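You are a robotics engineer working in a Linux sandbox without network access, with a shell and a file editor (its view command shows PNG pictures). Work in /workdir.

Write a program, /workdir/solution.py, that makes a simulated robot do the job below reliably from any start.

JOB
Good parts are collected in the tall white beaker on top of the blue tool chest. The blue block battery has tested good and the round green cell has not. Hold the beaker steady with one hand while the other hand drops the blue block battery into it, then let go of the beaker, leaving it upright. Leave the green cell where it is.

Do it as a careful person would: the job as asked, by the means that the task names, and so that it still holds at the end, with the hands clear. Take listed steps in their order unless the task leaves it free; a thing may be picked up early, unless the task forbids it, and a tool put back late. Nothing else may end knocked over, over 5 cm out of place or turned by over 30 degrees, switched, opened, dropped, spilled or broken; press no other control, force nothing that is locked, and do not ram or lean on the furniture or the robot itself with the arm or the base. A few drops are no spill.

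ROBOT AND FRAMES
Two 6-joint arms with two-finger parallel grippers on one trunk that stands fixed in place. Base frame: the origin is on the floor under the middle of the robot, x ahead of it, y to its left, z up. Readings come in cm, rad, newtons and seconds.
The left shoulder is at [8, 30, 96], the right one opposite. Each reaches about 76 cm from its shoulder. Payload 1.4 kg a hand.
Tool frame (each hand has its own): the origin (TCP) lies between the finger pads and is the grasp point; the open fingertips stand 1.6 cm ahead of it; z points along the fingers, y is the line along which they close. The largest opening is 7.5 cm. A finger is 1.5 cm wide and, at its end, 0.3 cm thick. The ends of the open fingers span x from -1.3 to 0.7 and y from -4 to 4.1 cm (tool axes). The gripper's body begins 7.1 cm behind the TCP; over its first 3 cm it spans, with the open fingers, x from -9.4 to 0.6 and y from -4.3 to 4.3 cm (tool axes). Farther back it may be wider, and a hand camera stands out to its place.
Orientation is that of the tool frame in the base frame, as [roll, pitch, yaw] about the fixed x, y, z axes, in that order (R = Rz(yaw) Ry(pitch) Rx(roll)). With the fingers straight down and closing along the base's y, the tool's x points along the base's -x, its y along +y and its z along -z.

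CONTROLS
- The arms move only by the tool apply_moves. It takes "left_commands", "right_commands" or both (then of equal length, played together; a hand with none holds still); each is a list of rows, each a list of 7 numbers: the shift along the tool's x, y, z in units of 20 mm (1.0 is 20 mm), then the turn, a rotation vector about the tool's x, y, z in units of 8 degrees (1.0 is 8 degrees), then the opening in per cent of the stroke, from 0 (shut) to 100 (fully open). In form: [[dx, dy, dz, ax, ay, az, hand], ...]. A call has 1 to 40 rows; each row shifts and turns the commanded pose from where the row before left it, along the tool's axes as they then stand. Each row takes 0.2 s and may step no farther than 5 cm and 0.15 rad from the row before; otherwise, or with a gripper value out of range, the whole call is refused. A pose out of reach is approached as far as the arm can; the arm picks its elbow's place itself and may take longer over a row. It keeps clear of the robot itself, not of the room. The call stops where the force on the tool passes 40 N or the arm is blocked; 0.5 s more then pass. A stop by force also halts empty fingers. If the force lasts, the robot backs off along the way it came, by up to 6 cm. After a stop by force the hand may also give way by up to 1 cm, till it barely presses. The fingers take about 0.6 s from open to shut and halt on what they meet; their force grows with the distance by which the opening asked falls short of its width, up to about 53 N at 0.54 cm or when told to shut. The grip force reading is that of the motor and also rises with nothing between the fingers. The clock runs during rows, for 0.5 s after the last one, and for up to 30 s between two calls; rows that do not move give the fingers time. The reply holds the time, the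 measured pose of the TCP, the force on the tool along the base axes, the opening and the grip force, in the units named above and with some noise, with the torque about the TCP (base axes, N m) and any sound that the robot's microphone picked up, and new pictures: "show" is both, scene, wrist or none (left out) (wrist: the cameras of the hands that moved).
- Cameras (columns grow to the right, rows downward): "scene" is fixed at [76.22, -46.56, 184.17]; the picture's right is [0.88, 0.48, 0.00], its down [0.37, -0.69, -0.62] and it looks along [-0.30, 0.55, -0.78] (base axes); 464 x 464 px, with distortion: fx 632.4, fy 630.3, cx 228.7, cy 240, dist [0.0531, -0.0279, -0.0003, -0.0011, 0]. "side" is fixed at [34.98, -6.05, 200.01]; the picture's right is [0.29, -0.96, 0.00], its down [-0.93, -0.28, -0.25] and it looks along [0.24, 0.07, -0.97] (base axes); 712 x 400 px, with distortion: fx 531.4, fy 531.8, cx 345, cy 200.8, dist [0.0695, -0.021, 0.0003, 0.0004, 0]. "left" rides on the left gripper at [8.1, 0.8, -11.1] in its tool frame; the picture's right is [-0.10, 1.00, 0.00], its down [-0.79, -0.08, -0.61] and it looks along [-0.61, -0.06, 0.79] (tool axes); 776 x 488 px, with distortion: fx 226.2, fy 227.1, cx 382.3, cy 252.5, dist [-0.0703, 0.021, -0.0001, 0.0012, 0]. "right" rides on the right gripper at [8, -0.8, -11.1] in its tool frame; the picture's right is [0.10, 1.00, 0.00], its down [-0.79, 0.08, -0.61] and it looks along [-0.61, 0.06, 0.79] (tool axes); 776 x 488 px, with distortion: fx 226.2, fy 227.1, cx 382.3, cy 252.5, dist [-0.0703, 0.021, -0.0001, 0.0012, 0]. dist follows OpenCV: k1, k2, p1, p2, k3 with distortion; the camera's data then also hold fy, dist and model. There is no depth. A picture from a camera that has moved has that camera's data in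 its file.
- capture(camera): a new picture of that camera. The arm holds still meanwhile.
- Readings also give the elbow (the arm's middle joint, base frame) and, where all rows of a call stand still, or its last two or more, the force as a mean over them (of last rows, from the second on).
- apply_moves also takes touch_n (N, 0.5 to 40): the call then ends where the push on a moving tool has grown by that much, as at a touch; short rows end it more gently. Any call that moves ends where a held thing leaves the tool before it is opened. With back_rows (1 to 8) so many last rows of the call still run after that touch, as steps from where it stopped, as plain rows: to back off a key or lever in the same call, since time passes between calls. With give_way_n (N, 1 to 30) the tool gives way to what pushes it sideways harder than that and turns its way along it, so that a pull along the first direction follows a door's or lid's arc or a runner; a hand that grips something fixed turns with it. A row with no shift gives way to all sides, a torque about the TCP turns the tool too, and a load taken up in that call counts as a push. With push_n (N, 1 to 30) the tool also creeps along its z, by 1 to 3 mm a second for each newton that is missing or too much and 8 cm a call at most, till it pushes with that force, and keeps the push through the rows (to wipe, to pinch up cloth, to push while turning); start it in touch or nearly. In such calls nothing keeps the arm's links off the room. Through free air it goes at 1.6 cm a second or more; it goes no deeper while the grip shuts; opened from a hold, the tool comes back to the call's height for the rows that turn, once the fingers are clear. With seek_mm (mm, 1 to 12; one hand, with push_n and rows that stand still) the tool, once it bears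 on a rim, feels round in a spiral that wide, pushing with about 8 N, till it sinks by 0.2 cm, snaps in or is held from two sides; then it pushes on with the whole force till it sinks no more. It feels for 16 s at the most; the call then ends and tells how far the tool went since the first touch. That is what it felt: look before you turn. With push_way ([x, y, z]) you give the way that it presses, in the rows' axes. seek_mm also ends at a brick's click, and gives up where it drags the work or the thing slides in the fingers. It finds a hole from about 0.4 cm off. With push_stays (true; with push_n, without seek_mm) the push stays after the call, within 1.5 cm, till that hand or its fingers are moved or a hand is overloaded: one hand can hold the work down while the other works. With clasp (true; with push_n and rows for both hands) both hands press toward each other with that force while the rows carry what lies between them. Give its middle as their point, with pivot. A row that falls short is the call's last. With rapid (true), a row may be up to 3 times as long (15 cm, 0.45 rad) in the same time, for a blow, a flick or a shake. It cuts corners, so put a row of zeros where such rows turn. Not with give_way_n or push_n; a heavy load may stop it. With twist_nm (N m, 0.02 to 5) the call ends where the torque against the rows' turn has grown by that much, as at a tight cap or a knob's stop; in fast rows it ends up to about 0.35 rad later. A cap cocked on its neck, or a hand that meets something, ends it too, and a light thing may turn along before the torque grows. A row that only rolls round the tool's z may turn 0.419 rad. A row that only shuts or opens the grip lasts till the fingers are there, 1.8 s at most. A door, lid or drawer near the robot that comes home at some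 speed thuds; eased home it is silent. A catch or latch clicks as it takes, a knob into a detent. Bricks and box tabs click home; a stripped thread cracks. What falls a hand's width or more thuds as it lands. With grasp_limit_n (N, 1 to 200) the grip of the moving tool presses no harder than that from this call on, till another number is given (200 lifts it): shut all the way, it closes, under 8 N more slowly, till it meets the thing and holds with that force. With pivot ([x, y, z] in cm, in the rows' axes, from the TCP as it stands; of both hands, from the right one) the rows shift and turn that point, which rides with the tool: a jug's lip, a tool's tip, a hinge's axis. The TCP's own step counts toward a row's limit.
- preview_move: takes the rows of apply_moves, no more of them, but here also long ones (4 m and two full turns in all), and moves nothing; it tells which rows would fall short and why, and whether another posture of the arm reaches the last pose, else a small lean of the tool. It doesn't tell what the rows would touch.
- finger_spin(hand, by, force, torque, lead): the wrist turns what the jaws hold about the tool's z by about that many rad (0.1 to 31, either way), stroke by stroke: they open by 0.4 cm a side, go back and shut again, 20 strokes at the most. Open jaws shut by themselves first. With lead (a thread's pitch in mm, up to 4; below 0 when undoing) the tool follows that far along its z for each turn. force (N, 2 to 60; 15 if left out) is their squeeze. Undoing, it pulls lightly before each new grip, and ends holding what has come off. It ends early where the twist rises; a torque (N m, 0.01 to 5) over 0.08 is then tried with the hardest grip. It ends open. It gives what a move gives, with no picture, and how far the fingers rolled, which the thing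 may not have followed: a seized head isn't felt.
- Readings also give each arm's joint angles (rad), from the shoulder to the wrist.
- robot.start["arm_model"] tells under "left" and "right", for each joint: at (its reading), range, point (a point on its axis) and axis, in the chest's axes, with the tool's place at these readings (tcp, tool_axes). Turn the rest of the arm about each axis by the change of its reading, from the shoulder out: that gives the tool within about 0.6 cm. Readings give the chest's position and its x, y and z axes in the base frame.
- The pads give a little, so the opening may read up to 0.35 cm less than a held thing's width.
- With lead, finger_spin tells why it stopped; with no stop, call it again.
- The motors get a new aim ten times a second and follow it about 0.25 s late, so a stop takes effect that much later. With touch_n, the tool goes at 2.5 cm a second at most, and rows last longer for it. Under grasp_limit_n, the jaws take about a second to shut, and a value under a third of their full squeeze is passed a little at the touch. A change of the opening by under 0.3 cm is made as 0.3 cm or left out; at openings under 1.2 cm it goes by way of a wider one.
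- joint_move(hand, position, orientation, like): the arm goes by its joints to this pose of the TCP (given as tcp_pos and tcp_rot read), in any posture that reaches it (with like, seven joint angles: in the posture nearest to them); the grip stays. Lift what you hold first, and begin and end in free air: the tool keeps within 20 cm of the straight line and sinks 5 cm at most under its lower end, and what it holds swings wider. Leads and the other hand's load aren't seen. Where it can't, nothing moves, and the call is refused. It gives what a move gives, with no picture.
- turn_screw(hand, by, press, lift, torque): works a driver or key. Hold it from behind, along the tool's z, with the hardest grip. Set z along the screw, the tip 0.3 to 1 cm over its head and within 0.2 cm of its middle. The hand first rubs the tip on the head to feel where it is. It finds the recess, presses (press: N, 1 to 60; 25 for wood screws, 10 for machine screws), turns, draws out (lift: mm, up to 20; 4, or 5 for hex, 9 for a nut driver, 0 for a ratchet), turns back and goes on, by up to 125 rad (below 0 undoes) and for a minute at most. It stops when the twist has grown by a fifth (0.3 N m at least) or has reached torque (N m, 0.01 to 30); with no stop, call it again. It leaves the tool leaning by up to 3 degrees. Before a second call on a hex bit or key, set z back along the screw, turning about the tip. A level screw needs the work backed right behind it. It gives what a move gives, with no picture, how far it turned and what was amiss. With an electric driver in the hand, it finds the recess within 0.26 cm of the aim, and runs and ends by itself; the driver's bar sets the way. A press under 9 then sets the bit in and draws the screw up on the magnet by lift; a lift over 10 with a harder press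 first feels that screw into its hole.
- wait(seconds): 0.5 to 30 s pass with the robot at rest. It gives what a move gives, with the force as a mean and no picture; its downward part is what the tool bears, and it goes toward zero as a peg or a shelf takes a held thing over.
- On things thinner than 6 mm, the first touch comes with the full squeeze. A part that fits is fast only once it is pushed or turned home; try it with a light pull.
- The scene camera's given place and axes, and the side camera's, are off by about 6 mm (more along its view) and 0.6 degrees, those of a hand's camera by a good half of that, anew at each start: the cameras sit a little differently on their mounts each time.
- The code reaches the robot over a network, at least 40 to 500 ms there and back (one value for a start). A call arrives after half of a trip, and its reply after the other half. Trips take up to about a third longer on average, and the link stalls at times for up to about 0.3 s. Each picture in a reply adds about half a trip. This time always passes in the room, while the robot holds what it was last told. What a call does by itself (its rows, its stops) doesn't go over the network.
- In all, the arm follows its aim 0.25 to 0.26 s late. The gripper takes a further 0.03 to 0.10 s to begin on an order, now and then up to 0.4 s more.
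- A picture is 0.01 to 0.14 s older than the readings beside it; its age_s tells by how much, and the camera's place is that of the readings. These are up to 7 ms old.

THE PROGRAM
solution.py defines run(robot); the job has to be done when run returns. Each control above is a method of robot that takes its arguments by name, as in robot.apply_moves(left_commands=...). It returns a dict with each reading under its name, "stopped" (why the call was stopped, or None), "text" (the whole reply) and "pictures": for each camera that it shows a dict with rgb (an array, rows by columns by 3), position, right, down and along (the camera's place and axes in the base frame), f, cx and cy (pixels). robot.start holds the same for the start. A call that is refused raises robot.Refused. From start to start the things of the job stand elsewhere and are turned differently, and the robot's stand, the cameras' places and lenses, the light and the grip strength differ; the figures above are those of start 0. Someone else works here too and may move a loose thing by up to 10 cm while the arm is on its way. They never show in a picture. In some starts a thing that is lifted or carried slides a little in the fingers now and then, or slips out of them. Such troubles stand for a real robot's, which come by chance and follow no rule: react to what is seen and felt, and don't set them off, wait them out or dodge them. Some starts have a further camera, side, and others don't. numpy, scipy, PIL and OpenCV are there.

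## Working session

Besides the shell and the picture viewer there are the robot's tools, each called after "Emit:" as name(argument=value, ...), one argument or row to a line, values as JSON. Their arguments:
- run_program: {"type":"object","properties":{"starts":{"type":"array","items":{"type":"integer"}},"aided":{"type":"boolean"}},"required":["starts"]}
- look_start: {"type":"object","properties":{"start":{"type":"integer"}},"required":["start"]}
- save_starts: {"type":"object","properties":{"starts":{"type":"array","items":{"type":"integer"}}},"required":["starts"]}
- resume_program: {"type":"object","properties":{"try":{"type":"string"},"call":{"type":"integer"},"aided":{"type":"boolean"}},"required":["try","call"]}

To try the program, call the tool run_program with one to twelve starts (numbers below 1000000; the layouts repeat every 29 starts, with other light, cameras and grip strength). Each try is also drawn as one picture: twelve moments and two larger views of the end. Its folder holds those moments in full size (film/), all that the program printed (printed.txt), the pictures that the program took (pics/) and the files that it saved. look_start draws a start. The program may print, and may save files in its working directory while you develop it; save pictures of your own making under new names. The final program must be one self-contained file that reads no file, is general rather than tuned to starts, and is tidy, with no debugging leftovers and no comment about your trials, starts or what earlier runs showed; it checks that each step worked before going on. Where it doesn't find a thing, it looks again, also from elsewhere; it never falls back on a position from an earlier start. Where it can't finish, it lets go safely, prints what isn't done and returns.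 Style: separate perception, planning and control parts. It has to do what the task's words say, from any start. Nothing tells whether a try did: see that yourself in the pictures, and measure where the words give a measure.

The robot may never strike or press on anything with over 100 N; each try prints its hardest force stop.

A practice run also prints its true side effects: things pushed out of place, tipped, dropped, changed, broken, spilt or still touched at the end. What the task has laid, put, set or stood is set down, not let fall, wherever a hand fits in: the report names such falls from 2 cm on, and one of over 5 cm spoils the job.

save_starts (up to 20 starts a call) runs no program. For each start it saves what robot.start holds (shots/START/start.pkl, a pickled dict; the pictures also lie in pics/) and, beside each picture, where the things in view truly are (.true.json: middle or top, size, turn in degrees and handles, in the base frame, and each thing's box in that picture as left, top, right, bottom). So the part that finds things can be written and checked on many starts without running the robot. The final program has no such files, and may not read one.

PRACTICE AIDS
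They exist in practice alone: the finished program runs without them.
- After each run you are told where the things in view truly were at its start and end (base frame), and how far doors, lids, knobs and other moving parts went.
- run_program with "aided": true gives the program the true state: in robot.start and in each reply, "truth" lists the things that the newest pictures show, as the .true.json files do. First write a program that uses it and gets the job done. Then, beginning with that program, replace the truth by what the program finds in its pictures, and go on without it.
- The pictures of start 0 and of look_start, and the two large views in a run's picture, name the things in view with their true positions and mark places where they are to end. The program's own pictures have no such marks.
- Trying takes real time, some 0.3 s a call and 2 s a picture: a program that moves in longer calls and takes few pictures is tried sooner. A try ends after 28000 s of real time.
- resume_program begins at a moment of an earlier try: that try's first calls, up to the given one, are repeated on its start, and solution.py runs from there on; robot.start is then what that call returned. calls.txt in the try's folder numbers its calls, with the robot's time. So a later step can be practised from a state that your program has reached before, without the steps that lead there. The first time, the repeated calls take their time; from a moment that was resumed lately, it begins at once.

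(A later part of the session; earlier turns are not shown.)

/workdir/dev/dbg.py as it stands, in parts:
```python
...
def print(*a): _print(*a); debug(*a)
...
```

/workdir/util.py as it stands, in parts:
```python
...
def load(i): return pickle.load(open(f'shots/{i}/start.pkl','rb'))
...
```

View /workdir/runs/023_start241/film.png

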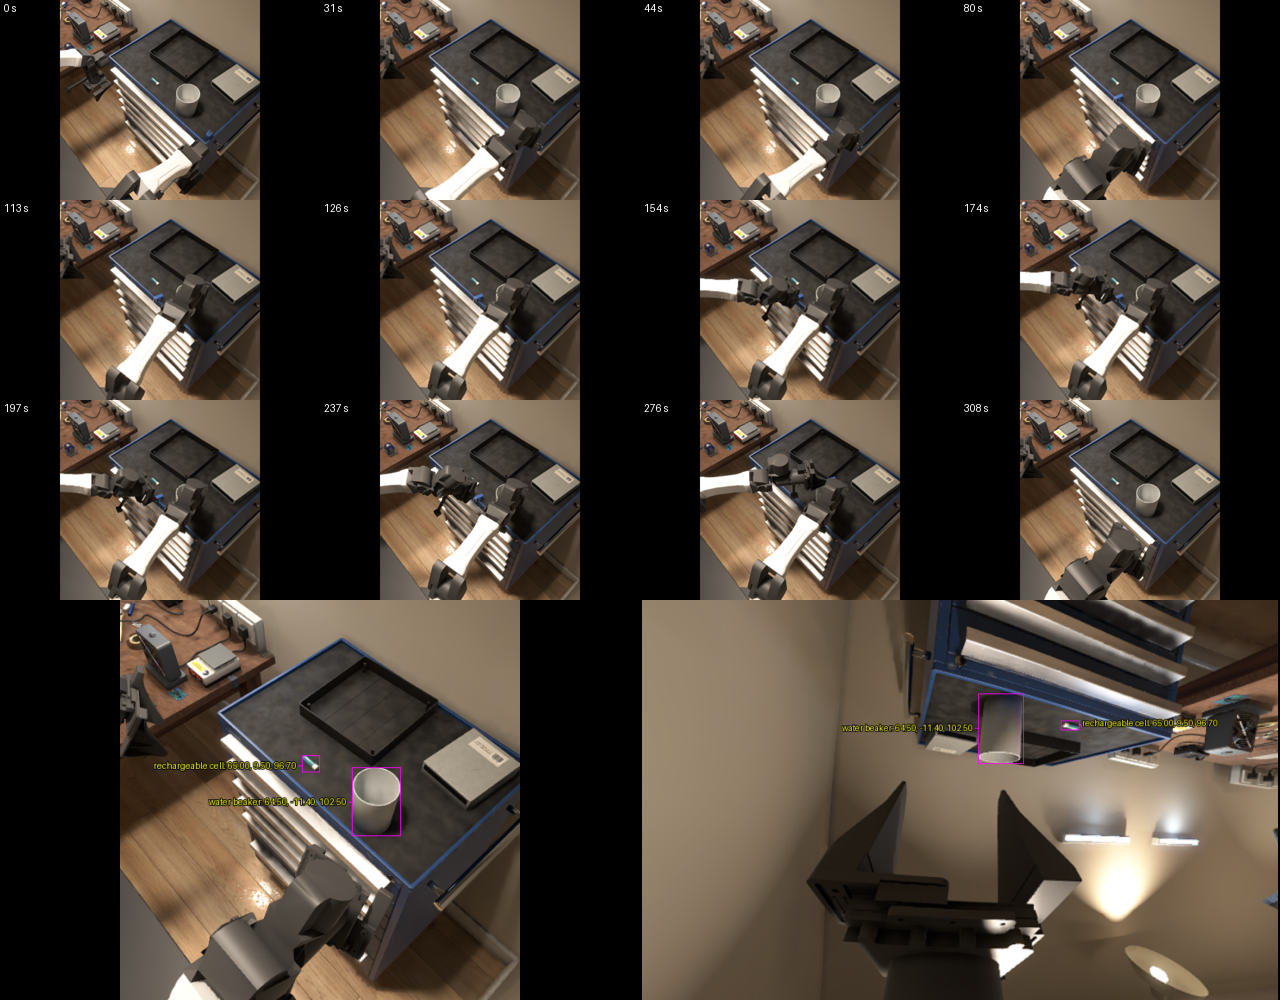

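```bash
cd /workdir; sed -n 1,24p runs/023_start241/log.txt | cut -c1-420; cat dev/p4_control.py
```

```text
route left 1 4.0
route right 1 4.0
t=15 look all  seen batbeache: bea [ 64.53 -11.45] bat [ 61.39 -27.21] 8 4.45 sc.che 76/95 sc.bea 70/70 sc.bat 23/23 si.che 95/100 si.bea 69/70 si.bat 16/16 le.che 59/88 le.bea 58/63 le.bat 14/19 ri.che 59/90 ri.bea 54/60 ri.bat 18/20 TRUE battery [61.4, -27.2, 98.4] y4 t0  beaker [64.4, -11.4, 102.5] y6 t0
('right', np.float64(9.225719772958724), 'relay', array([62.12,  0.37, -0.03]), 'shift', array([0., 0., 0.]))
route right 1 4.0
t=31 look right battery seen batbeache: bea [ 64.55 -11.46] bat [ 61.35 -27.32] 8 4.45 sc.che 66/84 sc.bea 68/70 sc.bat 0/0 si.che 94/98 si.bea 69/70 si.bat 15/15 ri.che 36/63 ri.bea 42/49 ri.bat 20/23 TRUE battery [61.4, -27.2, 98.4] y4 t0  beaker [64.4, -11.4, 102.5] y6 t0
route right 1 4.0
t=37 look right battery seen batbeache: bea [ 64.55 -11.47] bat [ 61.33 -27.37] 8 4.45 sc.che 69/87 sc.bea 68/70 sc.bat 0/0 si.che 92/98 si.bea 69/70 si.bat 11/13 ri.che 21/66 ri.bea 29/47 ri.bat 23/23 TRUE battery [61.4, -27.2, 98.4] y4 t0  beaker [64.4, -11.4, 102.5] y6 t0
glide right 0 err [-0.18 -0.21 -0.01] trim [0. 0. 0.] [-5.0, -1.0, 0.5]
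battery width 1.68 tilt 59.99999999999999 cost 0.0023772688138942303
glide right 0 err [-0.08 -0.07 -0.49] trim [0.11 0.13 0.  ] [0.9, 0.4, -2.9]
route right 3 4.0
t=61 look right chest seen beache: bea [ 64.65 -11.43] sc.che 67/85 sc.bea 69/70 si.che 89/94 si.bea 69/70 ri.che 36/65 ri.bea 38/43 TRUE battery [60.9, 0.7, 101.2] y-2 t0  beaker [64.4, -11.4, 102.5] y6 t0
glide right 0 err [-0.33  0.03 -0.02] trim [0.13 0.14 0.3 ] [-7.2, -3.3, -1.5]
glide right 0 err [0.12 0.19 0.75] trim [0.3  0.1  0.25] [3.6, 2.7, 1.1]
EARLY LANDING 1.4974963874656027
glide right 0 err [-0.29  0.17 -0.04] trim [0.13 0.14 0.3 ] [-5.8, -6.0, -2.9]
glide right 0 err [ 0.22  0.05 -0.22] trim [0.28 0.01 0.26] [1.4, 1.1, -1.9]
route right 2 4.0
t=82 look all  seen batbeache: bea [ 64.67 -11.45] bat [59.74  0.07] 179 4.45 sc.che 76/95 sc.bea 70/70 sc.bat 13/18 si.che 94/100 si.bea 69/70 si.bat 17/17 le.che 60/88 le.bea 60/63 le.bat 11/21 ri.che 67/90 ri.bea 55/60 ri.bat 8/21 TRUE battery [58.6, 0.6, 98.3] y0 t90  beaker [64.4, -11.4, 102.5] y6 t0
('right', np.float64(4.848557808380186), 'relay', None, 'shift', array([0., 0., 0.]))
route right 1 4.0
t=102 look right beaker seen batbeache: bea [ 64.67 -11.44] bat [59.77  0.07] 179 4.45 sc.che 69/89 sc.bea 3/3 sc.bat 11/16 si.che 84/90 si.bea 67/68 si.bat 17/17 ri.che 27/42 ri.bea 51/52 ri.bat 4/12 TRUE battery [58.6, 0.6, 98.3] y0 t90  beaker [64.4, -11.4, 102.5] y6 t0
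route right 1 4.0
# ======================================================================================
# Control
# ======================================================================================

class Setback(Exception):
    """A step didn't work; the job goes on from a fresh look."""


class Impasse(Setback):
    """The job can't go on as the things stand."""


class Link:
    """Calls the robot's controls and keeps the newest readings."""

    def __init__(self, robot):
        self.robot, self.readings = robot, dict(robot.start)

    def call(self, control, **arguments):
        try:
            reply = getattr(self.robot, control)(**arguments)
        except self.robot.Refused as refusal:
            raise Setback(f"{control} was refused: {refusal}") from refusal
        self.readings.update(reply)
        if reply.get("stopped"):
            raise Setback(f"a move was stopped: {reply['stopped']}")
        if "hand out of reach" in reply.get("text", ""):
            raise Setback("a move ended at the limit of the arm's reach")
        return reply


class Hand:
    """Drives one arm along paths given as joint readings, leading each joint by its friction and sag."""
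    ROW_TIME, ROW_SHIFT, ROW_TURN = 0.2, 2.0, 8 * DEG
    FRICTION = np.array([0.19, 0.68, 0.3, 0.47, 0.45, 0.38]) * DEG
    SAG = np.array([0, -0.15, -0.1, -0.1, 0, 0]) * DEG
    MOST_LAG = 1.8                  # a hand that ends farther from its goal has met something

    def __init__(self, link, side):
        self.link, self.side = link, side
        self.arm = Arm(side, link.readings["arm_model"][side], link.readings["chest position"])
        self.opening = STROKE       # as told; width is as measured
        self.stance = None          # the stance that the hand is in or on its last stretch to
        self.settle()

    @property
    def joints(self):
        return np.delete(self.link.readings[f"{self.side}_joint angles"], 2)

    @property
    def width(self):
        return self.link.readings[f"{self.side}_gripper_width"]

    def pose(self):
        return self.arm.pose(self.joints)

    def balls(self):
        return self.arm.balls(self.joints, self.width)

    def settle(self):
        """Starts afresh from where the arm is, as the robot does when a move ends early."""
        self.goal = self.aim = self.joints
        self.slack, self.trim = np.zeros(6), np.zeros(3)

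    def send(self, steps, **options):
        """Plays steps (shift and turn, in tool axes) with the present opening."""
        rows = np.c_[steps[:, :3] / self.ROW_SHIFT, steps[:, 3:] / self.ROW_TURN,
                     np.full(len(steps), np.clip(100 * self.opening / STROKE, 0, 100))]
        try:
            for part in np.array_split(rows, -(-len(rows) // 40)):
                self.link.call("apply_moves", **{f"{self.side}_commands": part.tolist()}, **options)
        except Setback:
            self.settle()
            raise

    def steps_along(self, path):
        positions, axes = self.arm.read_pose(path)
        return np.c_[np.einsum("nij,ni->nj", axes[:-1], np.diff(positions, axis=0)),
                     Rotation.from_matrix(transposed(axes[:-1]) @ axes[1:]).as_rotvec()]

    def follow(self, waypoints, speed):
        """Moves through joint waypoints at about this speed (cm/s), easing in and out."""
        corners = np.array([self.goal, *waypoints])
        path = np.vstack([np.linspace(a, b, 30, endpoint=False) for a, b in zip(corners, corners[1:])] + [corners[-1]])
        steps = self.steps_along(path)
        times = np.r_[0, np.cumsum(np.maximum(length(steps[:, :3]), 30 * length(steps[:, 3:])) / speed + 1e-9)]
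        share = np.linspace(0, 1, int(1.3 * times[-1] / self.ROW_TIME) + 3)
        share -= 0.3 * np.sin(2 * np.pi * share) / (2 * np.pi)
        rows = np.stack([np.interp(np.r_[share, 1] * times[-1], times, joint) for joint in path.T], 1)
        aims = [self.aim]
        for before, row in zip(rows, rows[1:]):
            self.slack = np.clip(self.slack + 8 * (row - before), -self.FRICTION, self.FRICTION)
            aims.append(row + self.slack + self.SAG)
        self.send(self.steps_along(np.array(aims)))
        if self.lag(corners[-1]) > 3:
            self.send(self.steps_along(np.array(aims[::-1])))
            if self.lag(self.goal) > self.MOST_LAG + 0.5:
                self.settle()
            raise Setback(f"the {self.side} hand didn't get where it was sent")
        self.goal, self.aim = corners[-1], aims[-1]

    def lag(self, joints):
        return length(self.arm.pose(joints)[0] - self.pose()[0])

    def glide(self, position, axes, tolerance=np.inf, speed=4.0):
        """A short straight move, corrected till it ends within the tolerance; gives how far off it ends."""
        for attempt in range(3):
            start, start_axes = self.arm.pose(self.goal)
            turn = Rotation.from_matrix(start_axes.T @ axes).as_rotvec()
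            share = np.linspace(0, 1, 5)[1:, None]
            self.follow(self.arm.solve(start + share * (position + self.trim - start),
                                       start_axes @ Rotation.from_rotvec(share * turn).as_matrix())[0], speed)
            miss = position - self.pose()[0]
            debug('glide', self.side, attempt, 'err', -miss, 'trim', self.trim, self.link.readings[self.side + '_force'])
            if self.lag(self.goal) > self.MOST_LAG:
                break
            self.trim = np.clip(0.8 * self.trim + 0.6 * miss, -1, 1)
            if length(miss) < tolerance:
                break
        return length(miss)

    def touch_down(self, position, axes):
        """Lowers a load to a pose in short steps, and less far where it has slid in the fingers and lands early."""
        trim, top = self.trim, self.arm.pose(self.goal)[0][2] - position[2]
        for height in np.linspace(top, -0.2, 1 + max(round(top), 1))[1:]:
            before = self.pose()[0]
            self.glide(position + height * UP, axes, speed=2.5)
            if self.pose()[0][2] > before[2] - 0.25:
                break
        if self.pose()[0][2] > position[2] + 0.4:
            debug('EARLY LANDING', self.pose()[0][2] - position[2])
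            self.trim = trim
            self.glide(self.pose()[0] - 0.3 * UP, axes, speed=2.5)

    def set_opening(self, opening):
        self.opening = opening
        self.send(np.zeros((4, 6)))

    def grip(self, force):
        self.opening = 0.0
        self.send(np.zeros((5, 6)), grasp_limit_n=force)


class Job:
    """The steps of the job, each checked before the next."""
    ROUNDS = 14
    BEAKER_PLAY = 2.5                                       # how far from its place the beaker may be left
    RIM_FORCE, BATTERY_FORCE = 18.0, 40.0
    RIM_WIDTH, BATTERY_WIDTH = (0.12, 1.2), (1.2, 5.3)      # what the opening reads when they are held

    def __init__(self, robot):
        self.link = Link(robot)
        self.hands = {side: Hand(self.link, side) for side in SIDES}
        self.scene = Scene({side: hand.arm for side, hand in self.hands.items()})
        self.fixed_cameras = [name for name in ("scene", "side") if name in robot.start["pictures"]]
        self.holder = self.carrier = None       # the hands on the beaker and on the battery
        self.pick = self.carried = None         # the stance that the battery was taken in, and the battery then
        self.mover = self.taken_at = None       # the hand that moved the beaker, and its place when last taken
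        self.earlier_shift = np.zeros(3)        # how far it was moved before that
        self.attempt = None                     # the arm and the stance that are being tried
        self.dropped = False

    # ---- looking

    def views(self, names):
        pictures = {name: self.link.call("capture", camera=name)["pictures"][name] for name in names}
        postures = {side: (hand.joints, hand.width) for side, hand in self.hands.items()}
        return [self.scene.view(name, picture, postures) for name, picture in pictures.items()]

    def look(self, hand, name):
        """Sights the loose things with a hand's camera and the fixed ones, and gives the named one."""
        views = self.views([*self.fixed_cameras, hand.side])
        seen, hidden = self.scene.update(views, [thing.name for thing in self.scene.loose_things()])
        self.scene.find_cell(views)
        debug_look(self, hand, name, seen)
        if name not in seen | hidden and not (name == "beaker" and self.holder):
            raise Setback(f"the {name} isn't where it was")
        return getattr(self.scene, name)

    def find_chest(self):
        """Finds the chest, if need be after drawing the hands back and up to see better."""
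        views = self.views(self.fixed_cameras)
        self.scene.find_chest(views)
        for swing in (0.0, 0.4, -0.4):
            if not self.scene.chest:
                for hand in self.hands.values():
                    hand.follow(blind_rise(hand.arm, hand.goal, swing), 10)
                views = self.views([*self.fixed_cameras, *SIDES])
                self.scene.find_chest(views)
        if not self.scene.chest:
            raise Impasse("the tool chest isn't to be seen")
        self.scene.update(views, ("beaker",))

    def survey(self):
        """Looks over the mat with every camera, from other places too while it isn't as expected."""
        free = [hand for hand in self.hands.values() if hand is not self.holder]
        for number in range(3):
            for hand in free:
                self.withdraw(hand, number)
            views = self.views([*self.fixed_cameras, *(hand.side for hand in free)])
            seen = self.scene.update(views, ("beaker", "battery"))[0]
            self.scene.find_cell(views)
            debug_look(self, None, '', seen)
            if ("beaker" in seen or self.holder) and ("battery" in seen) != self.dropped:
                break
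        if "battery" not in seen:
            self.scene.forget_battery()
        return seen

    # ---- moving

    def other_hand(self, hand):
        return self.hands[other(hand.side)]

    def gap_function(self, hand):
        obstacles = [self.other_hand(hand).balls(), cell_balls(self.scene.cell)]
        if self.scene.battery:
            obstacles.append(battery_balls(self.scene.battery))
        return gap_function(hand.arm, self.scene, np.vstack(obstacles), max(hand.opening, hand.width),
                            load_of(self.pick, self.carried) if hand is self.carrier else None)

    def travel(self, hand, position, axes):
        """Takes a hand to a pose by a route that keeps clear of everything."""
        goal, gap_of = hand.arm.solve(position + hand.trim, axes)[0], self.gap_function(hand)
        for margin in (4.0, 2.5, 1.5, 0.8):
            waypoints = route(hand.arm, hand.goal, goal, gap_of, margin)
            if waypoints:
                debug('route', hand.side, len(waypoints), margin)
                return hand.follow(waypoints, 9 if hand is self.carrier else 14)
        raise Setback(f"the {hand.side} hand has no free route")

    def withdraw(self, hand, number=0):
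        """Takes an empty hand back to where it is out of the way and overlooks the mat."""
        position, axes = lookout(hand.arm, self.scene, number)
        if length(position - hand.pose()[0]) > 3:
            self.travel(hand, position, axes)
        if hand.opening < STROKE:
            hand.set_opening(STROKE)

    def approach(self, hand, name, choose, distance):
        """Brings a hand to this distance before a stance, sighting the thing on the way, and gives the stance.

        choose() gives the stance, and a new one where the thing is turned or the hand's camera can't place the hand.
        """
        stance, near, placed = choose(), False, False
        for _ in range(7):
            if not stance:
                break
            self.attempt = hand.arm, stance
            if hand is not self.carrier:
                hand.opening = stance.opening
            position, axes = stance.backed(distance)
            self.travel(hand, position if near else stand_off(hand.arm, position, axes, self.gap_function(hand)), axes)
            before, yaw = self.scene.loose_things(), stance.place[2]
            stance = stance.at(self.look(hand, name).place)
            if any(map(has_moved, before, self.scene.loose_things())):
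                raise Setback("the things don't stand as they did")
            placed = placed or hand.side in self.scene.aligned
            if abs(stance.place[2] - yaw) > 10 * DEG:
                stance, near = choose(), False
            elif not near:
                near = True
            elif placed:
                hand.stance = stance
                return stance
            else:
                hand.arm.shun(stance)
                stance, near = choose(), False
        raise Setback(f"the {hand.side} hand can't get at the {name}")

    def leave(self, hand):
        """Backs a hand out of its stance; it lets go first of anything but a carried battery."""
        stance = hand.stance
        if hand is not self.carrier:
            hand.set_opening(stance.opening)
        if hand is self.holder:
            self.earlier_shift, self.holder = self.beaker_shift(), None
        position, axes = hand.pose()
        hand.stance = None
        hand.glide(position + max(4.5 - dot(position - stance.position, stance.way_out), 1) * stance.way_out, axes)

    # ---- the beaker

    def holds_beaker(self, hand):
        return hand.opening == 0 and self.RIM_WIDTH[0] < hand.width < self.RIM_WIDTH[1]

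    def take_beaker(self, hand, planned):
        """Pinches the beaker's wall at the rim."""
        pinch = self.approach(hand, "beaker", lambda: planned, 4.0)
        hand.glide(*pinch.backed(2.4))
        beaker = self.look(hand, "beaker")
        if apart(beaker.place, pinch.place) > 1:
            raise Setback("the beaker has been moved")
        hand.stance = pinch.at(beaker.place)
        if hand.glide(*hand.stance.backed(0), 0.4, speed=3) > 1:
            raise Setback("the fingers don't get down over the rim")
        hand.grip(self.RIM_FORCE)
        debug('pinch width', hand.width, self.link.readings[hand.side + '_grip_force'], 'expected', pinch.opening - 1.9, 'tilt', np.arccos(-pinch.axes[2, 2]) / DEG)
        if not self.holds_beaker(hand):
            raise Setback("the fingers missed the beaker's wall")
        self.holder, self.mover, self.taken_at, self.attempt = hand, self.mover or hand, beaker.place, None
        self.look(hand, "beaker")

    def carry_beaker(self, place):
        """Moves the held beaker to a place, lifted just clear of the mat."""
        hand, shift = self.holder, (place - self.scene.beaker.place) * [1, 1, 0]
        position, axes = hand.pose()
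        for step in (1.2 * UP, 1.2 * UP + shift):
            hand.glide(position + step, axes, speed=3)
        hand.stance = hand.stance.at(hand.stance.place + shift)
        hand.touch_down(position + shift, axes)
        self.scene.expect(Beaker(place))
        self.look(hand, "beaker")
        if not self.holds_beaker(hand):
            raise Setback("the beaker slipped out of the fingers")

    def beaker_shift(self):
        """How far the robot has moved the beaker in all."""
        return self.earlier_shift + (self.scene.beaker.place - self.taken_at if self.holder else 0)

    def release_beaker(self):
        """Lets go of the beaker, back in its old place if it has come far from there."""
        hand, shift = self.holder, self.beaker_shift()
        position, axes = hand.pose()
        if length(shift) > self.BEAKER_PLAY and hand.arm.solve(position - shift, axes, spare=0)[1]:
            self.carry_beaker(self.scene.beaker.place - shift)
        self.leave(hand)

    # ---- the battery

    def holds_battery(self, hand):
        return hand.opening == 0 and self.BATTERY_WIDTH[0] < hand.width < self.BATTERY_WIDTH[1]

    def choose_pick(self, hand):
        return Planner(self.scene).pick(hand.side, self.other_hand(hand).balls())

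    def take_battery(self, hand):
        """Takes the battery and lifts it clear of the mat."""
        pick = self.approach(hand, "battery", lambda: self.choose_pick(hand), 5.0)
        if hand.glide(*pick.backed(0), 0.5) > 1.2:
            raise Setback("the fingers don't get around the battery")
        hand.grip(self.BATTERY_FORCE)
        debug('battery width', hand.width, 'tilt', np.arccos(-pick.axes[2, 2]) / DEG, 'cost', pick.cost)
        if not self.holds_battery(hand):
            raise Setback("the fingers missed the battery")
        position, axes = hand.pose()
        self.carrier, self.carried, self.pick = hand, self.scene.battery, replace(pick, position=position, axes=axes)
        self.scene.forget_battery()
        hand.stance, self.attempt, self.dropped = None, None, False
        hand.glide(*self.pick.lifted())
        self.check_load()

    def check_load(self):
        if not self.holds_battery(self.carrier):
            raise Setback("the battery slipped out of the fingers")

    def set_down_battery(self, place):
        """Sets the carried battery on the mat at a place."""
        hand, down = self.carrier, self.pick.at(place)
        self.travel(hand, *down.lifted())
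        self.look(hand, "chest")
        if apart(self.scene.beaker.place, place) < RIM_RADIUS + 1.5:
            raise Setback("the beaker stands where the battery was to go")
        hand.stance = down
        hand.touch_down(down.position, down.axes)
        self.check_load()
        self.carrier = None
        self.scene.expect(replace(self.carried, place=place))
        self.leave(hand)

    def drop_battery(self):
        """Brings the battery into the mouth of the held beaker and lets go of it."""
        hand, load = self.carrier, load_of(self.pick, self.carried)

        def choose():
            return Planner(self.scene).drop(hand.side, load, hand.width, self.holder.balls())

        drop = self.approach(hand, "beaker", choose, 4.0)
        hand.glide(*drop.backed(0), 0.5)
        self.look(hand, "beaker")
        self.check_load()
        debug('room in mouth', self.room_in_mouth(), 'cost', drop.cost, 'tilt', np.arccos(-drop.axes[2, 2]) / DEG)
        if self.room_in_mouth() < 0.2:
            raise Setback("the battery isn't over the beaker's mouth")
        if not self.holds_beaker(self.holder):
            raise Setback("the beaker slipped out of the fingers")
        self.carrier, self.attempt, self.dropped = None, None, True
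        self.leave(hand)
        self.withdraw(hand)

    def room_in_mouth(self):
        return room_in_mouth(load_balls(load_of(self.pick, self.carried), *self.carrier.pose()), self.scene.beaker)

    # ---- the whole job

    def work(self):
        """Goes on from where the job stands; tells whether it is done."""
        if not self.scene.chest:
            self.find_chest()
        seen = self.survey()
        if self.holder:
            if "battery" in seen:
                self.collect()
            self.release_beaker()
        elif "beaker" not in seen:
            raise Impasse("the beaker isn't to be seen standing")
        elif "battery" in seen:
            self.carry_out(Planner(self.scene).plan())
        elif not self.dropped:
            raise Impasse("the battery isn't to be seen on the chest")
        elif length(self.beaker_shift()) > self.BEAKER_PLAY + 1:
            self.take_beaker(self.mover, Planner(self.scene).pinch(self.mover.side))
            self.release_beaker()
        else:
            return True
        return False

    def carry_out(self, plan):
        debug(plan and (plan.holder, plan.cost, 'relay', plan.relay and plan.relay.place, 'shift', plan.held_at - plan.pinch.place))
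        if not plan:
            raise Impasse("the things stand out of the hands' reach")
        hand = self.hands[plan.holder]
        if plan.relay:
            self.take_battery(hand)
            self.set_down_battery(relay_place(self.pick, plan.relay))
            return
        self.take_beaker(hand, plan.pinch)
        self.collect()
        self.release_beaker()

    def collect(self):
        """Has the free hand drop the battery into the held beaker, unless another hold serves much better."""
        grip = Stance(*self.holder.pose(), UP, 0, 0, self.scene.beaker.place)
        plan = Planner(self.scene, (self.holder.side, grip)).plan()
        debug('held plan', plan and (plan.cost, plan.held_at - grip.place))
        if not plan or plan.cost > 10 and plan.cost > cost_of(Planner(self.scene).plan()) + 8:
            return
        if apart(plan.held_at, grip.place) > 0:
            self.mover = self.holder
            self.carry_beaker(plan.held_at)
        self.take_battery(self.other_hand(self.holder))
        self.drop_battery()

    def recover(self):
        """After a setback, brings the hands into the clear; only a beaker that is well held stays in hand."""
        self.link.call("wait", seconds=1.0)
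        if self.attempt:
            (arm, stance), self.attempt = self.attempt, None
            arm.shun(stance)
        if self.carrier and not self.holds_battery(self.carrier):
            self.dropped = self.room_in_mouth() > -2
            self.carrier = None
        for hand in self.hands.values():
            if hand.stance and not (hand is self.holder and self.holds_beaker(hand)):
                self.leave(hand)
        if self.carrier:
            self.set_down_battery(self.pick.place)

    def run(self):
        """Works till the job is done; gives what stands in the way if it can't be."""
        troubles, upset = [], False
        for _ in range(self.ROUNDS):
            try:
                if upset:
                    self.recover()
                upset = False
                if self.work():
                    return None
            except Setback as setback:
                print(f"Setback: {setback}.")
                troubles, upset = troubles + [setback], True
                if sum(isinstance(trouble, Impasse) for trouble in troubles) > 1:
                    break
        self.let_go()
        return str(troubles[-1]) if troubles else "the steps didn't lead to the end"

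    def let_go(self):
        """Sets down and lets go of what is held and draws the hands back, as far as that works."""
        for _ in range(3):
            try:
                self.recover()
                if self.holder:
                    self.release_beaker()
                for hand in self.hands.values() if self.scene.chest else ():
                    self.withdraw(hand)
                return
            except Setback as setback:
                print(f"Setback: {setback}.")


def run(robot):
    job = Job(robot)
    obstacle = job.run()
    if not obstacle:
        print("Done: the battery is in the beaker, which stands upright and free.")
    elif job.dropped:
        print(f"Not done: the battery was dropped in, but the beaker isn't known to be as it should ({obstacle}).")
    else:
        print(f"Not done: the battery isn't in the beaker ({obstacle}).")
```

```bash
cd /workdir; cat rp.py | head -40; python3 - <<'E'
import pickle,numpy as np
L=pickle.load(open('runs/023_start241/log.pkl','rb'))
print(type(L),len(L))
x=L[0] if isinstance(L,list) else L
print(type(x), x if not isinstance(x,(dict,tuple,list)) else (x.keys() if isinstance(x,dict) else [type(i) for i in x]))
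E
cat dev/*debug* 2>/dev/null | head -80; ls dev
```

```text
from lib import *
def replay(run,want=(),s=1,verbose=True,crop=None,hook=None):
    L=pickle.load(open(f'runs/{run}/log.pkl','rb')); S=Scene(arms_of(L[0][1])); V={}; ims=[]; acc=S.accept
    def accept(fit,things): S.lastfit=fit; acc(fit,things)
    S.accept=accept
    for k,e in enumerate(L):
        if e[0]=='view':
            p=dict(e[2]); p['rgb']=cv2.imdecode(p['rgb'],1); v=S.view(e[1],p,e[3]); v.rgb=p['rgb']; v.t=e[5]; v.truth=e[4]; v.postures=e[3]; V[k]=v
        elif e[0]=='find_chest': S.find_chest([V[i] for i in e[1]])
        elif e[0]=='find_cell': S.find_cell([V[i] for i in e[1]])
        elif e[0]=='forget_battery': S.forget_battery()
        elif e[0]=='expect': S.expect(Beaker(e[2]) if e[1]=='beaker' else Battery(e[2],e[3]))
        elif e[0]=='update':
            vs=[V[i] for i in e[1]]; S.lastfit=None
            if hook: hook(S,vs,e[2],k)
            seen,hid=S.update(vs,e[2]); f=S.lastfit
            if verbose: print(k,'t=%.0f'%vs[-1].t,[v.name for v in vs],''.join(sorted(x[:3] for x in seen)),*(t.place[:2] for t in (S.beaker,S.battery) if t),S.battery and S.battery.size[2],' '.join(f'{q[0][:2]}.{q[1][:3]} {f.met[q]}/{f.in_view[q]}' for q in f.met) if f else '-')
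            if k in want:
                for v in vs: ims.append((f'{k} {v.name}',draw(v,v.rgb,v.pose(S.belief[v.name]),[S.chest,S.beaker,S.battery],s)))
    return S,ims
if __name__=='__main__':
    want=eval(sys.argv[2]) if len(sys.argv)>2 else ()
    S,ims=replay(sys.argv[1],want)
    if ims: cv2.imwrite('v/m.png',mont(ims,2,776,488)[...,::-1])
<class 'list'> 127
<class 'tuple'> [<class 'str'>, <class 'dict'>]
base.py
dbg.py
e1.py
e2.py
e3.py
p0_head.py
p1_percep.py
p1b_scene.py
p2_plan.py
p2b_stance.py
p3_route.py
p4_control.py
```

```bash
cd /workdir; cat dev/dbg.py; cat lib.py | head -40; python3 - <<'E'
import pickle,numpy as np
L=pickle.load(open('runs/023_start241/log.pkl','rb'))
from collections import Counter
print(Counter(e[0] for e in L))
for e in L:
    if e[0] not in('view','update','find_cell','start','find_chest'):
        print(e[0], [type(i) for i in e[1:]]); 
E
```

```text
np.set_printoptions(precision=2,suppress=True,linewidth=220)
import pickle as _pk
_LOG=[]
_TXT=open('log.txt','w'); _print=print
def debug(*a): _print(*a,file=_TXT,flush=True)
def print(*a): _print(*a); debug(*a)
def _truth(r):
    th=r.get('truth'); 
    if th is None: return None
    return th['things'] if isinstance(th,dict) else th
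def debug_look(job,hand,name,seen):
    S=job.scene; r=job.link.readings; o=f"t={r['time']:.0f} look {hand.side if hand else 'all'} {name} seen {''.join(sorted(s[:3] for s in seen))}: "
    for t in (S.beaker,S.battery):
        if t: o+=f"{t.name[:3]} {t.place[:2]} "+(f"{t.place[2]/DEG:.0f} {t.size[2]} " if t.name=='battery' else '')
    f=getattr(S,'lastfit',None)
    if f: o+=' '.join(f'{k[0][:2]}.{k[1][:3]} {f.met[k]}/{f.in_view[k]}' for k in f.met)
    if _truth(r): o+=' TRUE '+' '.join(f"{t['name'][-7:]} {t['centre']} y{t['yaw']:.0f} t{t['tilt']}" for t in _truth(r) if t['name'] in('water beaker','block battery'))
    debug(o)
_acc=Scene.accept
def _accept(s,fit,things): s.lastfit=fit; _acc(s,fit,things)
Scene.accept=_accept
_view=Scene.view
def _v(s,name,picture,postures):
    p=dict(picture); p['rgb']=cv2.imencode('.png',np.asarray(p['rgb'],np.uint8))[1]
    v=_view(s,name,picture,postures); v.id=len(_LOG); _LOG.append(('view',name,p,postures,_truth(_JOB.link.readings),_JOB.link.readings['time'])); return v
Scene.view=_v
def _wrap(n):
    f=getattr(Scene,n)
    def g(s,*a):
        if n=='expect': _LOG.append((n,a[0].name,a[0].place,getattr(a[0],'size',None)))
        else: _LOG.append((n,*([[v.id for v in a[0]],*a[1:]] if a else [])))
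        return f(s,*a)
    setattr(Scene,n,g)
for _n in ('update','find_chest','find_cell','expect','forget_battery'): _wrap(_n)
_init=Job.__init__
def _i(s,robot):
    global _JOB; _JOB=s; _init(s,robot)
    if NO_SIDE: s.fixed_cameras=['scene']
    _LOG.append(('start',{k:v for k,v in robot.start.items() if k!='pictures'}))
Job.__init__=_i
_call=Link.call
def _c(s,control,**a):
    try: return _call(s,control,**a)
    finally:
        h=[l for l in s.readings.get('text','').split('\n') if l.startswith('heard') or 'out of reach' in l]
        if h: debug(f"t={s.readings['time']:.0f}",*h)
Link.call=_c
_run=run
def run(robot):
    try: _run(robot)
    finally: _pk.dump(_LOG,open('log.pkl','wb'))
# practice only: let the battery fall once while it is carried, to exercise the recovery
_call2=Link.call; _slip={'n':None,'done':False}
def _c2(s,control,**a):
    J=globals().get('_JOB')
    if SLIP and J is not None and getattr(J,'carrier',None) and control=='apply_moves' and not _slip['done']:
        h=J.carrier; key=h.side+'_commands'
        if key in a:
            if _slip['n'] is None:
                rng=np.random.default_rng(int(abs(h.joints[1])*1e6)); _slip['n']=rng.choice([0,1,1,1,1,2]); _slip['f']=rng.uniform(0.3,0.95)
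            if _slip['n']>0: _slip['n']-=1
            else:
                _slip['done']=True; rows=a[key]; k=max(1,int(len(rows)*_slip['f']))
                _call2(s,control,**{key:rows[:k]+[[0]*6+[100*(h.width+0.8)/STROKE]]*3+[[0]*7]*5})
                debug('FAKE SLIP at',h.pose()[0],'width',h.width)
                raise Setback('practice slip')
    return _call2(s,control,**a)
Link.call=_c2
import os; os.environ['OMP_NUM_THREADS']='1'; os.environ['OPENBLAS_NUM_THREADS']='1'
from util import *
import time,sys
cv2.setNumThreads(1)
exec(compile(''.join(open(f).read() for f in sorted(glob.glob('dev/p[0-3]*.py'))),'parts','exec'))
np.set_printoptions(precision=2,suppress=True,linewidth=220)
def tthings(th):
    d=th['top tool chest drawer']; a=-np.array(d['axis']); a/=np.linalg.norm(a); h=np.array(d['handles'][0])+a*26.1; b=th['block battery']
    return Chest(np.r_[h[:2],azimuth(a)]),Beaker(np.r_[th['water beaker']['centre'][:2],0]),Battery(np.r_[b['centre'][:2],b['yaw']*DEG])
def arms_of(st): return {s:Arm(s,st['arm_model'][s],st['chest position']) for s in SIDES}
def postures_of(st): return {s:(np.delete(st[s+'_joint angles'],2),st[s+'_gripper_width']) for s in SIDES}
def rel(C,p): return C.local(foot(p))[:2]
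def draw(view,rgb,pose,things,s=1):
    im=cv2.resize((255*(rgb/255.)**.75).astype(np.uint8),None,fx=s,fy=s,interpolation=cv2.INTER_CUBIC)
    for t,col in zip(things,[(255,255,0),(255,0,0),(0,255,0)]):
        if t is None: continue
        o=t.outline(t.place,pose[0]); px,n,sh=view.trace(o,pose); sh=sh&view.clear(pose[0],o.points,[x for x in things if x and x is not t and not isinstance(t,Beaker)])
        for p,nn in zip(px[sh],n[sh]):
            p=(p+.5)*s-.5; cv2.line(im,tuple(np.rint(p).astype(int)),tuple(np.rint(p+nn*2).astype(int)),col,1)
    return im
Counter({'view': 74, 'update': 24, 'find_cell': 23, 'forget_battery': 3, 'start': 1, 'find_chest': 1, 'expect': 1})
forget_battery []
expect [<class 'str'>, <class 'numpy.ndarray'>, <class 'tuple'>]
forget_battery []
forget_battery []
```

```bash
cd /workdir; cat > solution.py <<'E'
def run(robot):
    for c in ("scene","side","right"):
        r=robot.capture(camera=c)
        th=r['truth']; th=th['things'] if isinstance(th,dict) else th
        print(c,[(t['name'],t['centre'],t['yaw'],t['tilt']) for t in th if 'battery' in t['name']])
    for k in ('right_tcp_pos','right_tcp_rot','right_joint angles','right_force','right_gripper_width'): print(k,r[k])
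E
```

```text
(no output)
```

Emit:
resume_program(
  try="023_start241",
  call=26,
  aided=true,
)

```text
start 241: the program crashed; ended at 69 s after 3 calls; force stops 0; side effects: block battery is still touched; picture: runs/024_start241/film.png
truly, at the start (base frame, cm): block battery middle [61.4, -27.2, 98.4], turned 4.0 degrees; water beaker middle [64.4, -11.4, 102.5], turned 6.0 degrees; rechargeable cell middle [65.0, 9.5, 96.7], turned -90.0 degrees; top tool chest drawer middle [71.1, 5.0, 87.2], slid to 0.0 (shut 0.0, open 37.5); second tool chest drawer middle [71.1, 5.0, 77.9], slid to 0.0 (shut 0.0, open 37.5); third tool chest drawer middle [71.1, 5.0, 68.5], slid to 0.0 (shut 0.0, open 37.5)
truly, at the end (base frame, cm): block battery middle [61.9, 0.7, 100.2], turned -1.0 degrees; water beaker middle [64.4, -11.4, 102.5], turned 6.0 degrees; rechargeable cell middle [65.0, 9.5, 96.7], turned -90.0 degrees; top tool chest drawer middle [71.1, 5.0, 87.2], slid to 0.0 (shut 0.0, open 37.5); second tool chest drawer middle [71.1, 5.0, 77.9], slid to 0.0 (shut 0.0, open 37.5); console top shell middle [88.0, 12.5, 97.9], turned -87.0 degrees; third tool chest drawer middle [71.1, 5.0, 68.5], slid to 0.0 (shut 0.0, open 37.5); disc drive middle [90.9, -18.0, 98.0], turned -95.0 degrees; fourth tool chest drawer middle [71.1, 5.0, 59.2], slid to 0.0 (shut 0.0, open 37.5)
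truly, parts that move: top tool chest drawer slides from 0 (shut) to 375 (open) mm: 0 at the start, 0 to 0 on the way, 0 at the end; second tool chest drawer slides from 0 (shut) to 375 (open) mm: 0 at the start, 0 to 0 on the way, 0 at the end; third tool chest drawer slides from 0 (shut) to 375 (open) mm: 0 at the start, 0 to 0 on the way, 0 at the end; fourth tool chest drawer slides from 0 (shut) to 375 (open) mm: 0 at the start, 0 to 0 on the way, 0 at the end
scene [('block battery', [61.9, 0.7, 100.2], -1.0, 1)]
side [('block battery', [61.9, 0.7, 100.2], -1.0, 1)]
right [('block battery', [61.9, 0.7, 100.2], -1.0, 1)]
Traceback (most recent call last):
  File "solution.py", line 6, in run
    for k in ('right_tcp_pos','right_tcp_rot','right_joint angles','right_force','right_gripper_width'): print(k,r[k])
                                                                                                                 ~^^^
KeyError: 'right_tcp_pos'
```

Emit:
resume_program(
  try="023_start241",
  call=27,
  aided=true,
)

```text
start 241: the program crashed; ended at 71 s after 3 calls; force stops 0; side effects: block battery is still touched; picture: runs/025_start241/film.png
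truly, at the start (base frame, cm): block battery middle [61.4, -27.2, 98.4], turned 4.0 degrees; water beaker middle [64.4, -11.4, 102.5], turned 6.0 degrees; rechargeable cell middle [65.0, 9.5, 96.7], turned -90.0 degrees; top tool chest drawer middle [71.1, 5.0, 87.2], slid to 0.0 (shut 0.0, open 37.5); second tool chest drawer middle [71.1, 5.0, 77.9], slid to 0.0 (shut 0.0, open 37.5); third tool chest drawer middle [71.1, 5.0, 68.5], slid to 0.0 (shut 0.0, open 37.5)
truly, at the end (base frame, cm): block battery middle [61.8, 0.6, 99.9], turned -2.0 degrees; water beaker middle [64.4, -11.4, 102.5], turned 6.0 degrees; rechargeable cell middle [65.0, 9.5, 96.7], turned -90.0 degrees; top tool chest drawer middle [71.1, 5.0, 87.2], slid to 0.0 (shut 0.0, open 37.5); second tool chest drawer middle [71.1, 5.0, 77.9], slid to 0.0 (shut 0.0, open 37.5); console top shell middle [88.0, 12.5, 97.9], turned -87.0 degrees; third tool chest drawer middle [71.1, 5.0, 68.5], slid to 0.0 (shut 0.0, open 37.5); disc drive middle [90.9, -18.0, 98.0], turned -95.0 degrees; fourth tool chest drawer middle [71.1, 5.0, 59.2], slid to 0.0 (shut 0.0, open 37.5)
truly, parts that move: top tool chest drawer slides from 0 (shut) to 375 (open) mm: 0 at the start, 0 to 0 on the way, 0 at the end; second tool chest drawer slides from 0 (shut) to 375 (open) mm: 0 at the start, 0 to 0 on the way, 0 at the end; third tool chest drawer slides from 0 (shut) to 375 (open) mm: 0 at the start, 0 to 0 on the way, 0 at the end; fourth tool chest drawer slides from 0 (shut) to 375 (open) mm: 0 at the start, 0 to 0 on the way, 0 at the end
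scene [('block battery', [61.8, 0.6, 99.9], -2.0, 1)]
side [('block battery', [61.8, 0.6, 99.9], -2.0, 1)]
right [('block battery', [61.8, 0.6, 99.9], -2.0, 1)]
Traceback (most recent call last):
  File "solution.py", line 6, in run
    for k in ('right_tcp_pos','right_tcp_rot','right_joint angles','right_force','right_gripper_width'): print(k,r[k])
                                                                                                                 ~^^^
KeyError: 'right_tcp_pos'
```

Emit:
resume_program(
  try="023_start241",
  call=28,
  aided=true,
)

```text
start 241: the program crashed; ended at 73 s after 3 calls; force stops 0; side effects: none; picture: runs/026_start241/film.png
truly, at the start (base frame, cm): block battery middle [61.4, -27.2, 98.4], turned 4.0 degrees; water beaker middle [64.4, -11.4, 102.5], turned 6.0 degrees; rechargeable cell middle [65.0, 9.5, 96.7], turned -90.0 degrees; top tool chest drawer middle [71.1, 5.0, 87.2], slid to 0.0 (shut 0.0, open 37.5); second tool chest drawer middle [71.1, 5.0, 77.9], slid to 0.0 (shut 0.0, open 37.5); third tool chest drawer middle [71.1, 5.0, 68.5], slid to 0.0 (shut 0.0, open 37.5)
truly, at the end (base frame, cm): block battery middle [61.7, 0.6, 98.4], turned -1.0 degrees; water beaker middle [64.4, -11.4, 102.5], turned 6.0 degrees; rechargeable cell middle [65.0, 9.5, 96.7], turned -90.0 degrees; top tool chest drawer middle [71.1, 5.0, 87.2], slid to 0.0 (shut 0.0, open 37.5); second tool chest drawer middle [71.1, 5.0, 77.9], slid to 0.0 (shut 0.0, open 37.5); console top shell middle [88.0, 12.5, 97.9], turned -87.0 degrees; third tool chest drawer middle [71.1, 5.0, 68.5], slid to 0.0 (shut 0.0, open 37.5); disc drive middle [90.9, -18.0, 98.0], turned -95.0 degrees;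 fourth tool chest drawer middle [71.1, 5.0, 59.2], slid to 0.0 (shut 0.0, open 37.5)
truly, parts that move: top tool chest drawer slides from 0 (shut) to 375 (open) mm: 0 at the start, 0 to 0 on the way, 0 at the end; second tool chest drawer slides from 0 (shut) to 375 (open) mm: 0 at the start, 0 to 0 on the way, 0 at the end; third tool chest drawer slides from 0 (shut) to 375 (open) mm: 0 at the start, 0 to 0 on the way, 0 at the end; fourth tool chest drawer slides from 0 (shut) to 375 (open) mm: 0 at the start, 0 to 0 on the way, 0 at the end
scene [('block battery', [61.7, 0.6, 98.4], -1.0, 0)]
side [('block battery', [61.7, 0.6, 98.4], -1.0, 0)]
right [('block battery', [61.7, 0.6, 98.4], -1.0, 0)]
Traceback (most recent call last):
  File "solution.py", line 6, in run
    for k in ('right_tcp_pos','right_tcp_rot','right_joint angles','right_force','right_gripper_width'): print(k,r[k])
                                                                                                                 ~^^^
KeyError: 'right_tcp_pos'
```

```bash
cd /workdir; cat > solution.py <<'E'
def run(robot):
    for c in ("scene","side","right"):
        r=robot.capture(camera=c)
        th=r['truth']; th=th['things'] if isinstance(th,dict) else th
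        print(c,[(t['name'],t['centre'],t['yaw'],t['tilt']) for t in th if 'battery' in t['name']])
    for k in ('right_tcp_pos','right_tcp_rot','right_joint angles','right_force','right_gripper_width'): print(k,robot.start.get(k))
E
```

```text
(no output)
```

Emit:
resume_program(
  try="023_start241",
  call=29,
  aided=true,
)

```text
start 241: the program ran to its end; ended at 76 s after 3 calls; force stops 0; side effects: none; picture: runs/027_start241/film.png
truly, at the start (base frame, cm): block battery middle [61.4, -27.2, 98.4], turned 4.0 degrees; water beaker middle [64.4, -11.4, 102.5], turned 6.0 degrees; rechargeable cell middle [65.0, 9.5, 96.7], turned -90.0 degrees; top tool chest drawer middle [71.1, 5.0, 87.2], slid to 0.0 (shut 0.0, open 37.5); second tool chest drawer middle [71.1, 5.0, 77.9], slid to 0.0 (shut 0.0, open 37.5); third tool chest drawer middle [71.1, 5.0, 68.5], slid to 0.0 (shut 0.0, open 37.5)
truly, at the end (base frame, cm): block battery middle [58.6, 0.6, 98.3], turned 0.0 degrees; water beaker middle [64.4, -11.4, 102.5], turned 6.0 degrees; rechargeable cell middle [65.0, 9.5, 96.7], turned -90.0 degrees; top tool chest drawer middle [71.1, 5.0, 87.2], slid to 0.0 (shut 0.0, open 37.5); second tool chest drawer middle [71.1, 5.0, 77.9], slid to 0.0 (shut 0.0, open 37.5); console top shell middle [88.0, 12.5, 97.9], turned -87.0 degrees; third tool chest drawer middle [71.1, 5.0, 68.5], slid to 0.0 (shut 0.0, open 37.5); disc drive middle [90.9, -18.0, 98.0], turned -95.0 degrees
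truly, parts that move: top tool chest drawer slides from 0 (shut) to 375 (open) mm: 0 at the start, 0 to 0 on the way, 0 at the end; second tool chest drawer slides from 0 (shut) to 375 (open) mm: 0 at the start, 0 to 0 on the way, 0 at the end; third tool chest drawer slides from 0 (shut) to 375 (open) mm: 0 at the start, 0 to 0 on the way, 0 at the end; fourth tool chest drawer slides from 0 (shut) to 375 (open) mm: 0 at the start, 0 to 0 on the way, 0 at the end
scene [('block battery', [58.6, 0.6, 98.3], 0.0, 90)]
side [('block battery', [58.6, 0.6, 98.3], 0.0, 90)]
right [('block battery', [58.6, 0.6, 98.3], 0.0, 90)]
right_tcp_pos [59.02, 0.55, 102.79]
right_tcp_rot [-3.065, 1.02, -3.082]
right_joint angles [0.648, 0.815, 0.0, 0.768, 0.654, 2.136, 0.351]
right_force [2.4, 1.2, -1.4]
right_gripper_width 4.68
```

Emit:
resume_program(
  try="023_start241",
  call=30,
  aided=true,
)

```text
start 241: the program ran to its end; ended at 81 s after 3 calls; force stops 0; side effects: none; picture: runs/028_start241/film.png
truly, at the start (base frame, cm): block battery middle [61.4, -27.2, 98.4], turned 4.0 degrees; water beaker middle [64.4, -11.4, 102.5], turned 6.0 degrees; rechargeable cell middle [65.0, 9.5, 96.7], turned -90.0 degrees; top tool chest drawer middle [71.1, 5.0, 87.2], slid to 0.0 (shut 0.0, open 37.5); second tool chest drawer middle [71.1, 5.0, 77.9], slid to 0.0 (shut 0.0, open 37.5); third tool chest drawer middle [71.1, 5.0, 68.5], slid to 0.0 (shut 0.0, open 37.5)
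truly, at the end (base frame, cm): block battery middle [58.6, 0.6, 98.3], turned 0.0 degrees; water beaker middle [64.4, -11.4, 102.5], turned 6.0 degrees; rechargeable cell middle [65.0, 9.5, 96.7], turned -90.0 degrees
truly, parts that move: top tool chest drawer slides from 0 (shut) to 375 (open) mm: 0 at the start, 0 to 0 on the way, 0 at the end; second tool chest drawer slides from 0 (shut) to 375 (open) mm: 0 at the start, 0 to 0 on the way, 0 at the end; third tool chest drawer slides from 0 (shut) to 375 (open) mm: 0 at the start, 0 to 0 on the way, 0 at the end; fourth tool chest drawer slides from 0 (shut) to 375 (open) mm: 0 at the start, 0 to 0 on the way, 0 at the end
scene [('block battery', [58.6, 0.6, 98.3], 0.0, 90)]
side [('block battery', [58.6, 0.6, 98.3], 0.0, 90)]
right [('block battery', [58.6, 0.6, 98.3], 0.0, 90)]
right_tcp_pos [38.61, -28.08, 120.88]
right_tcp_rot [-3.098, 0.908, -2.902]
right_joint angles [0.009, -0.152, 0.0, 1.22, 1.173, 1.433, -0.143]
right_force [2.5, 1.3, 3.4]
right_gripper_width 4.68
```

```bash
cd /workdir; ls runs/026_start241/pics runs/027_start241/pics; python3 - <<'E'
import cv2,glob,numpy as np
rows=[]
for r in ('025','026','027'):
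    fs={c:sorted(glob.glob(f'runs/{r}_start241/pics/*{c}*.png')+glob.glob(f'runs/{r}_start241/pics/*{c}*.jpg'))[-1] for c in ('scene','side','right')}
    a=cv2.imread(fs['right']); b=cv2.imread(fs['scene'])[150:330,150:330]; 
    b=cv2.resize(b,(488,488),interpolation=cv2.INTER_CUBIC)
    rows.append(np.hstack([a,b]))
im=np.vstack(rows); im=(255*(im/255.)**.7).astype(np.uint8)
cv2.imwrite('v/m.png',im)
E
```

```text
runs/026_start241/pics:
039_scene.json
039_scene.png
040_side.json
040_side.png
041_right.json
041_right.png

runs/027_start241/pics:
040_scene.json
040_scene.png
041_side.json
041_side.png
042_right.json
042_right.png
```

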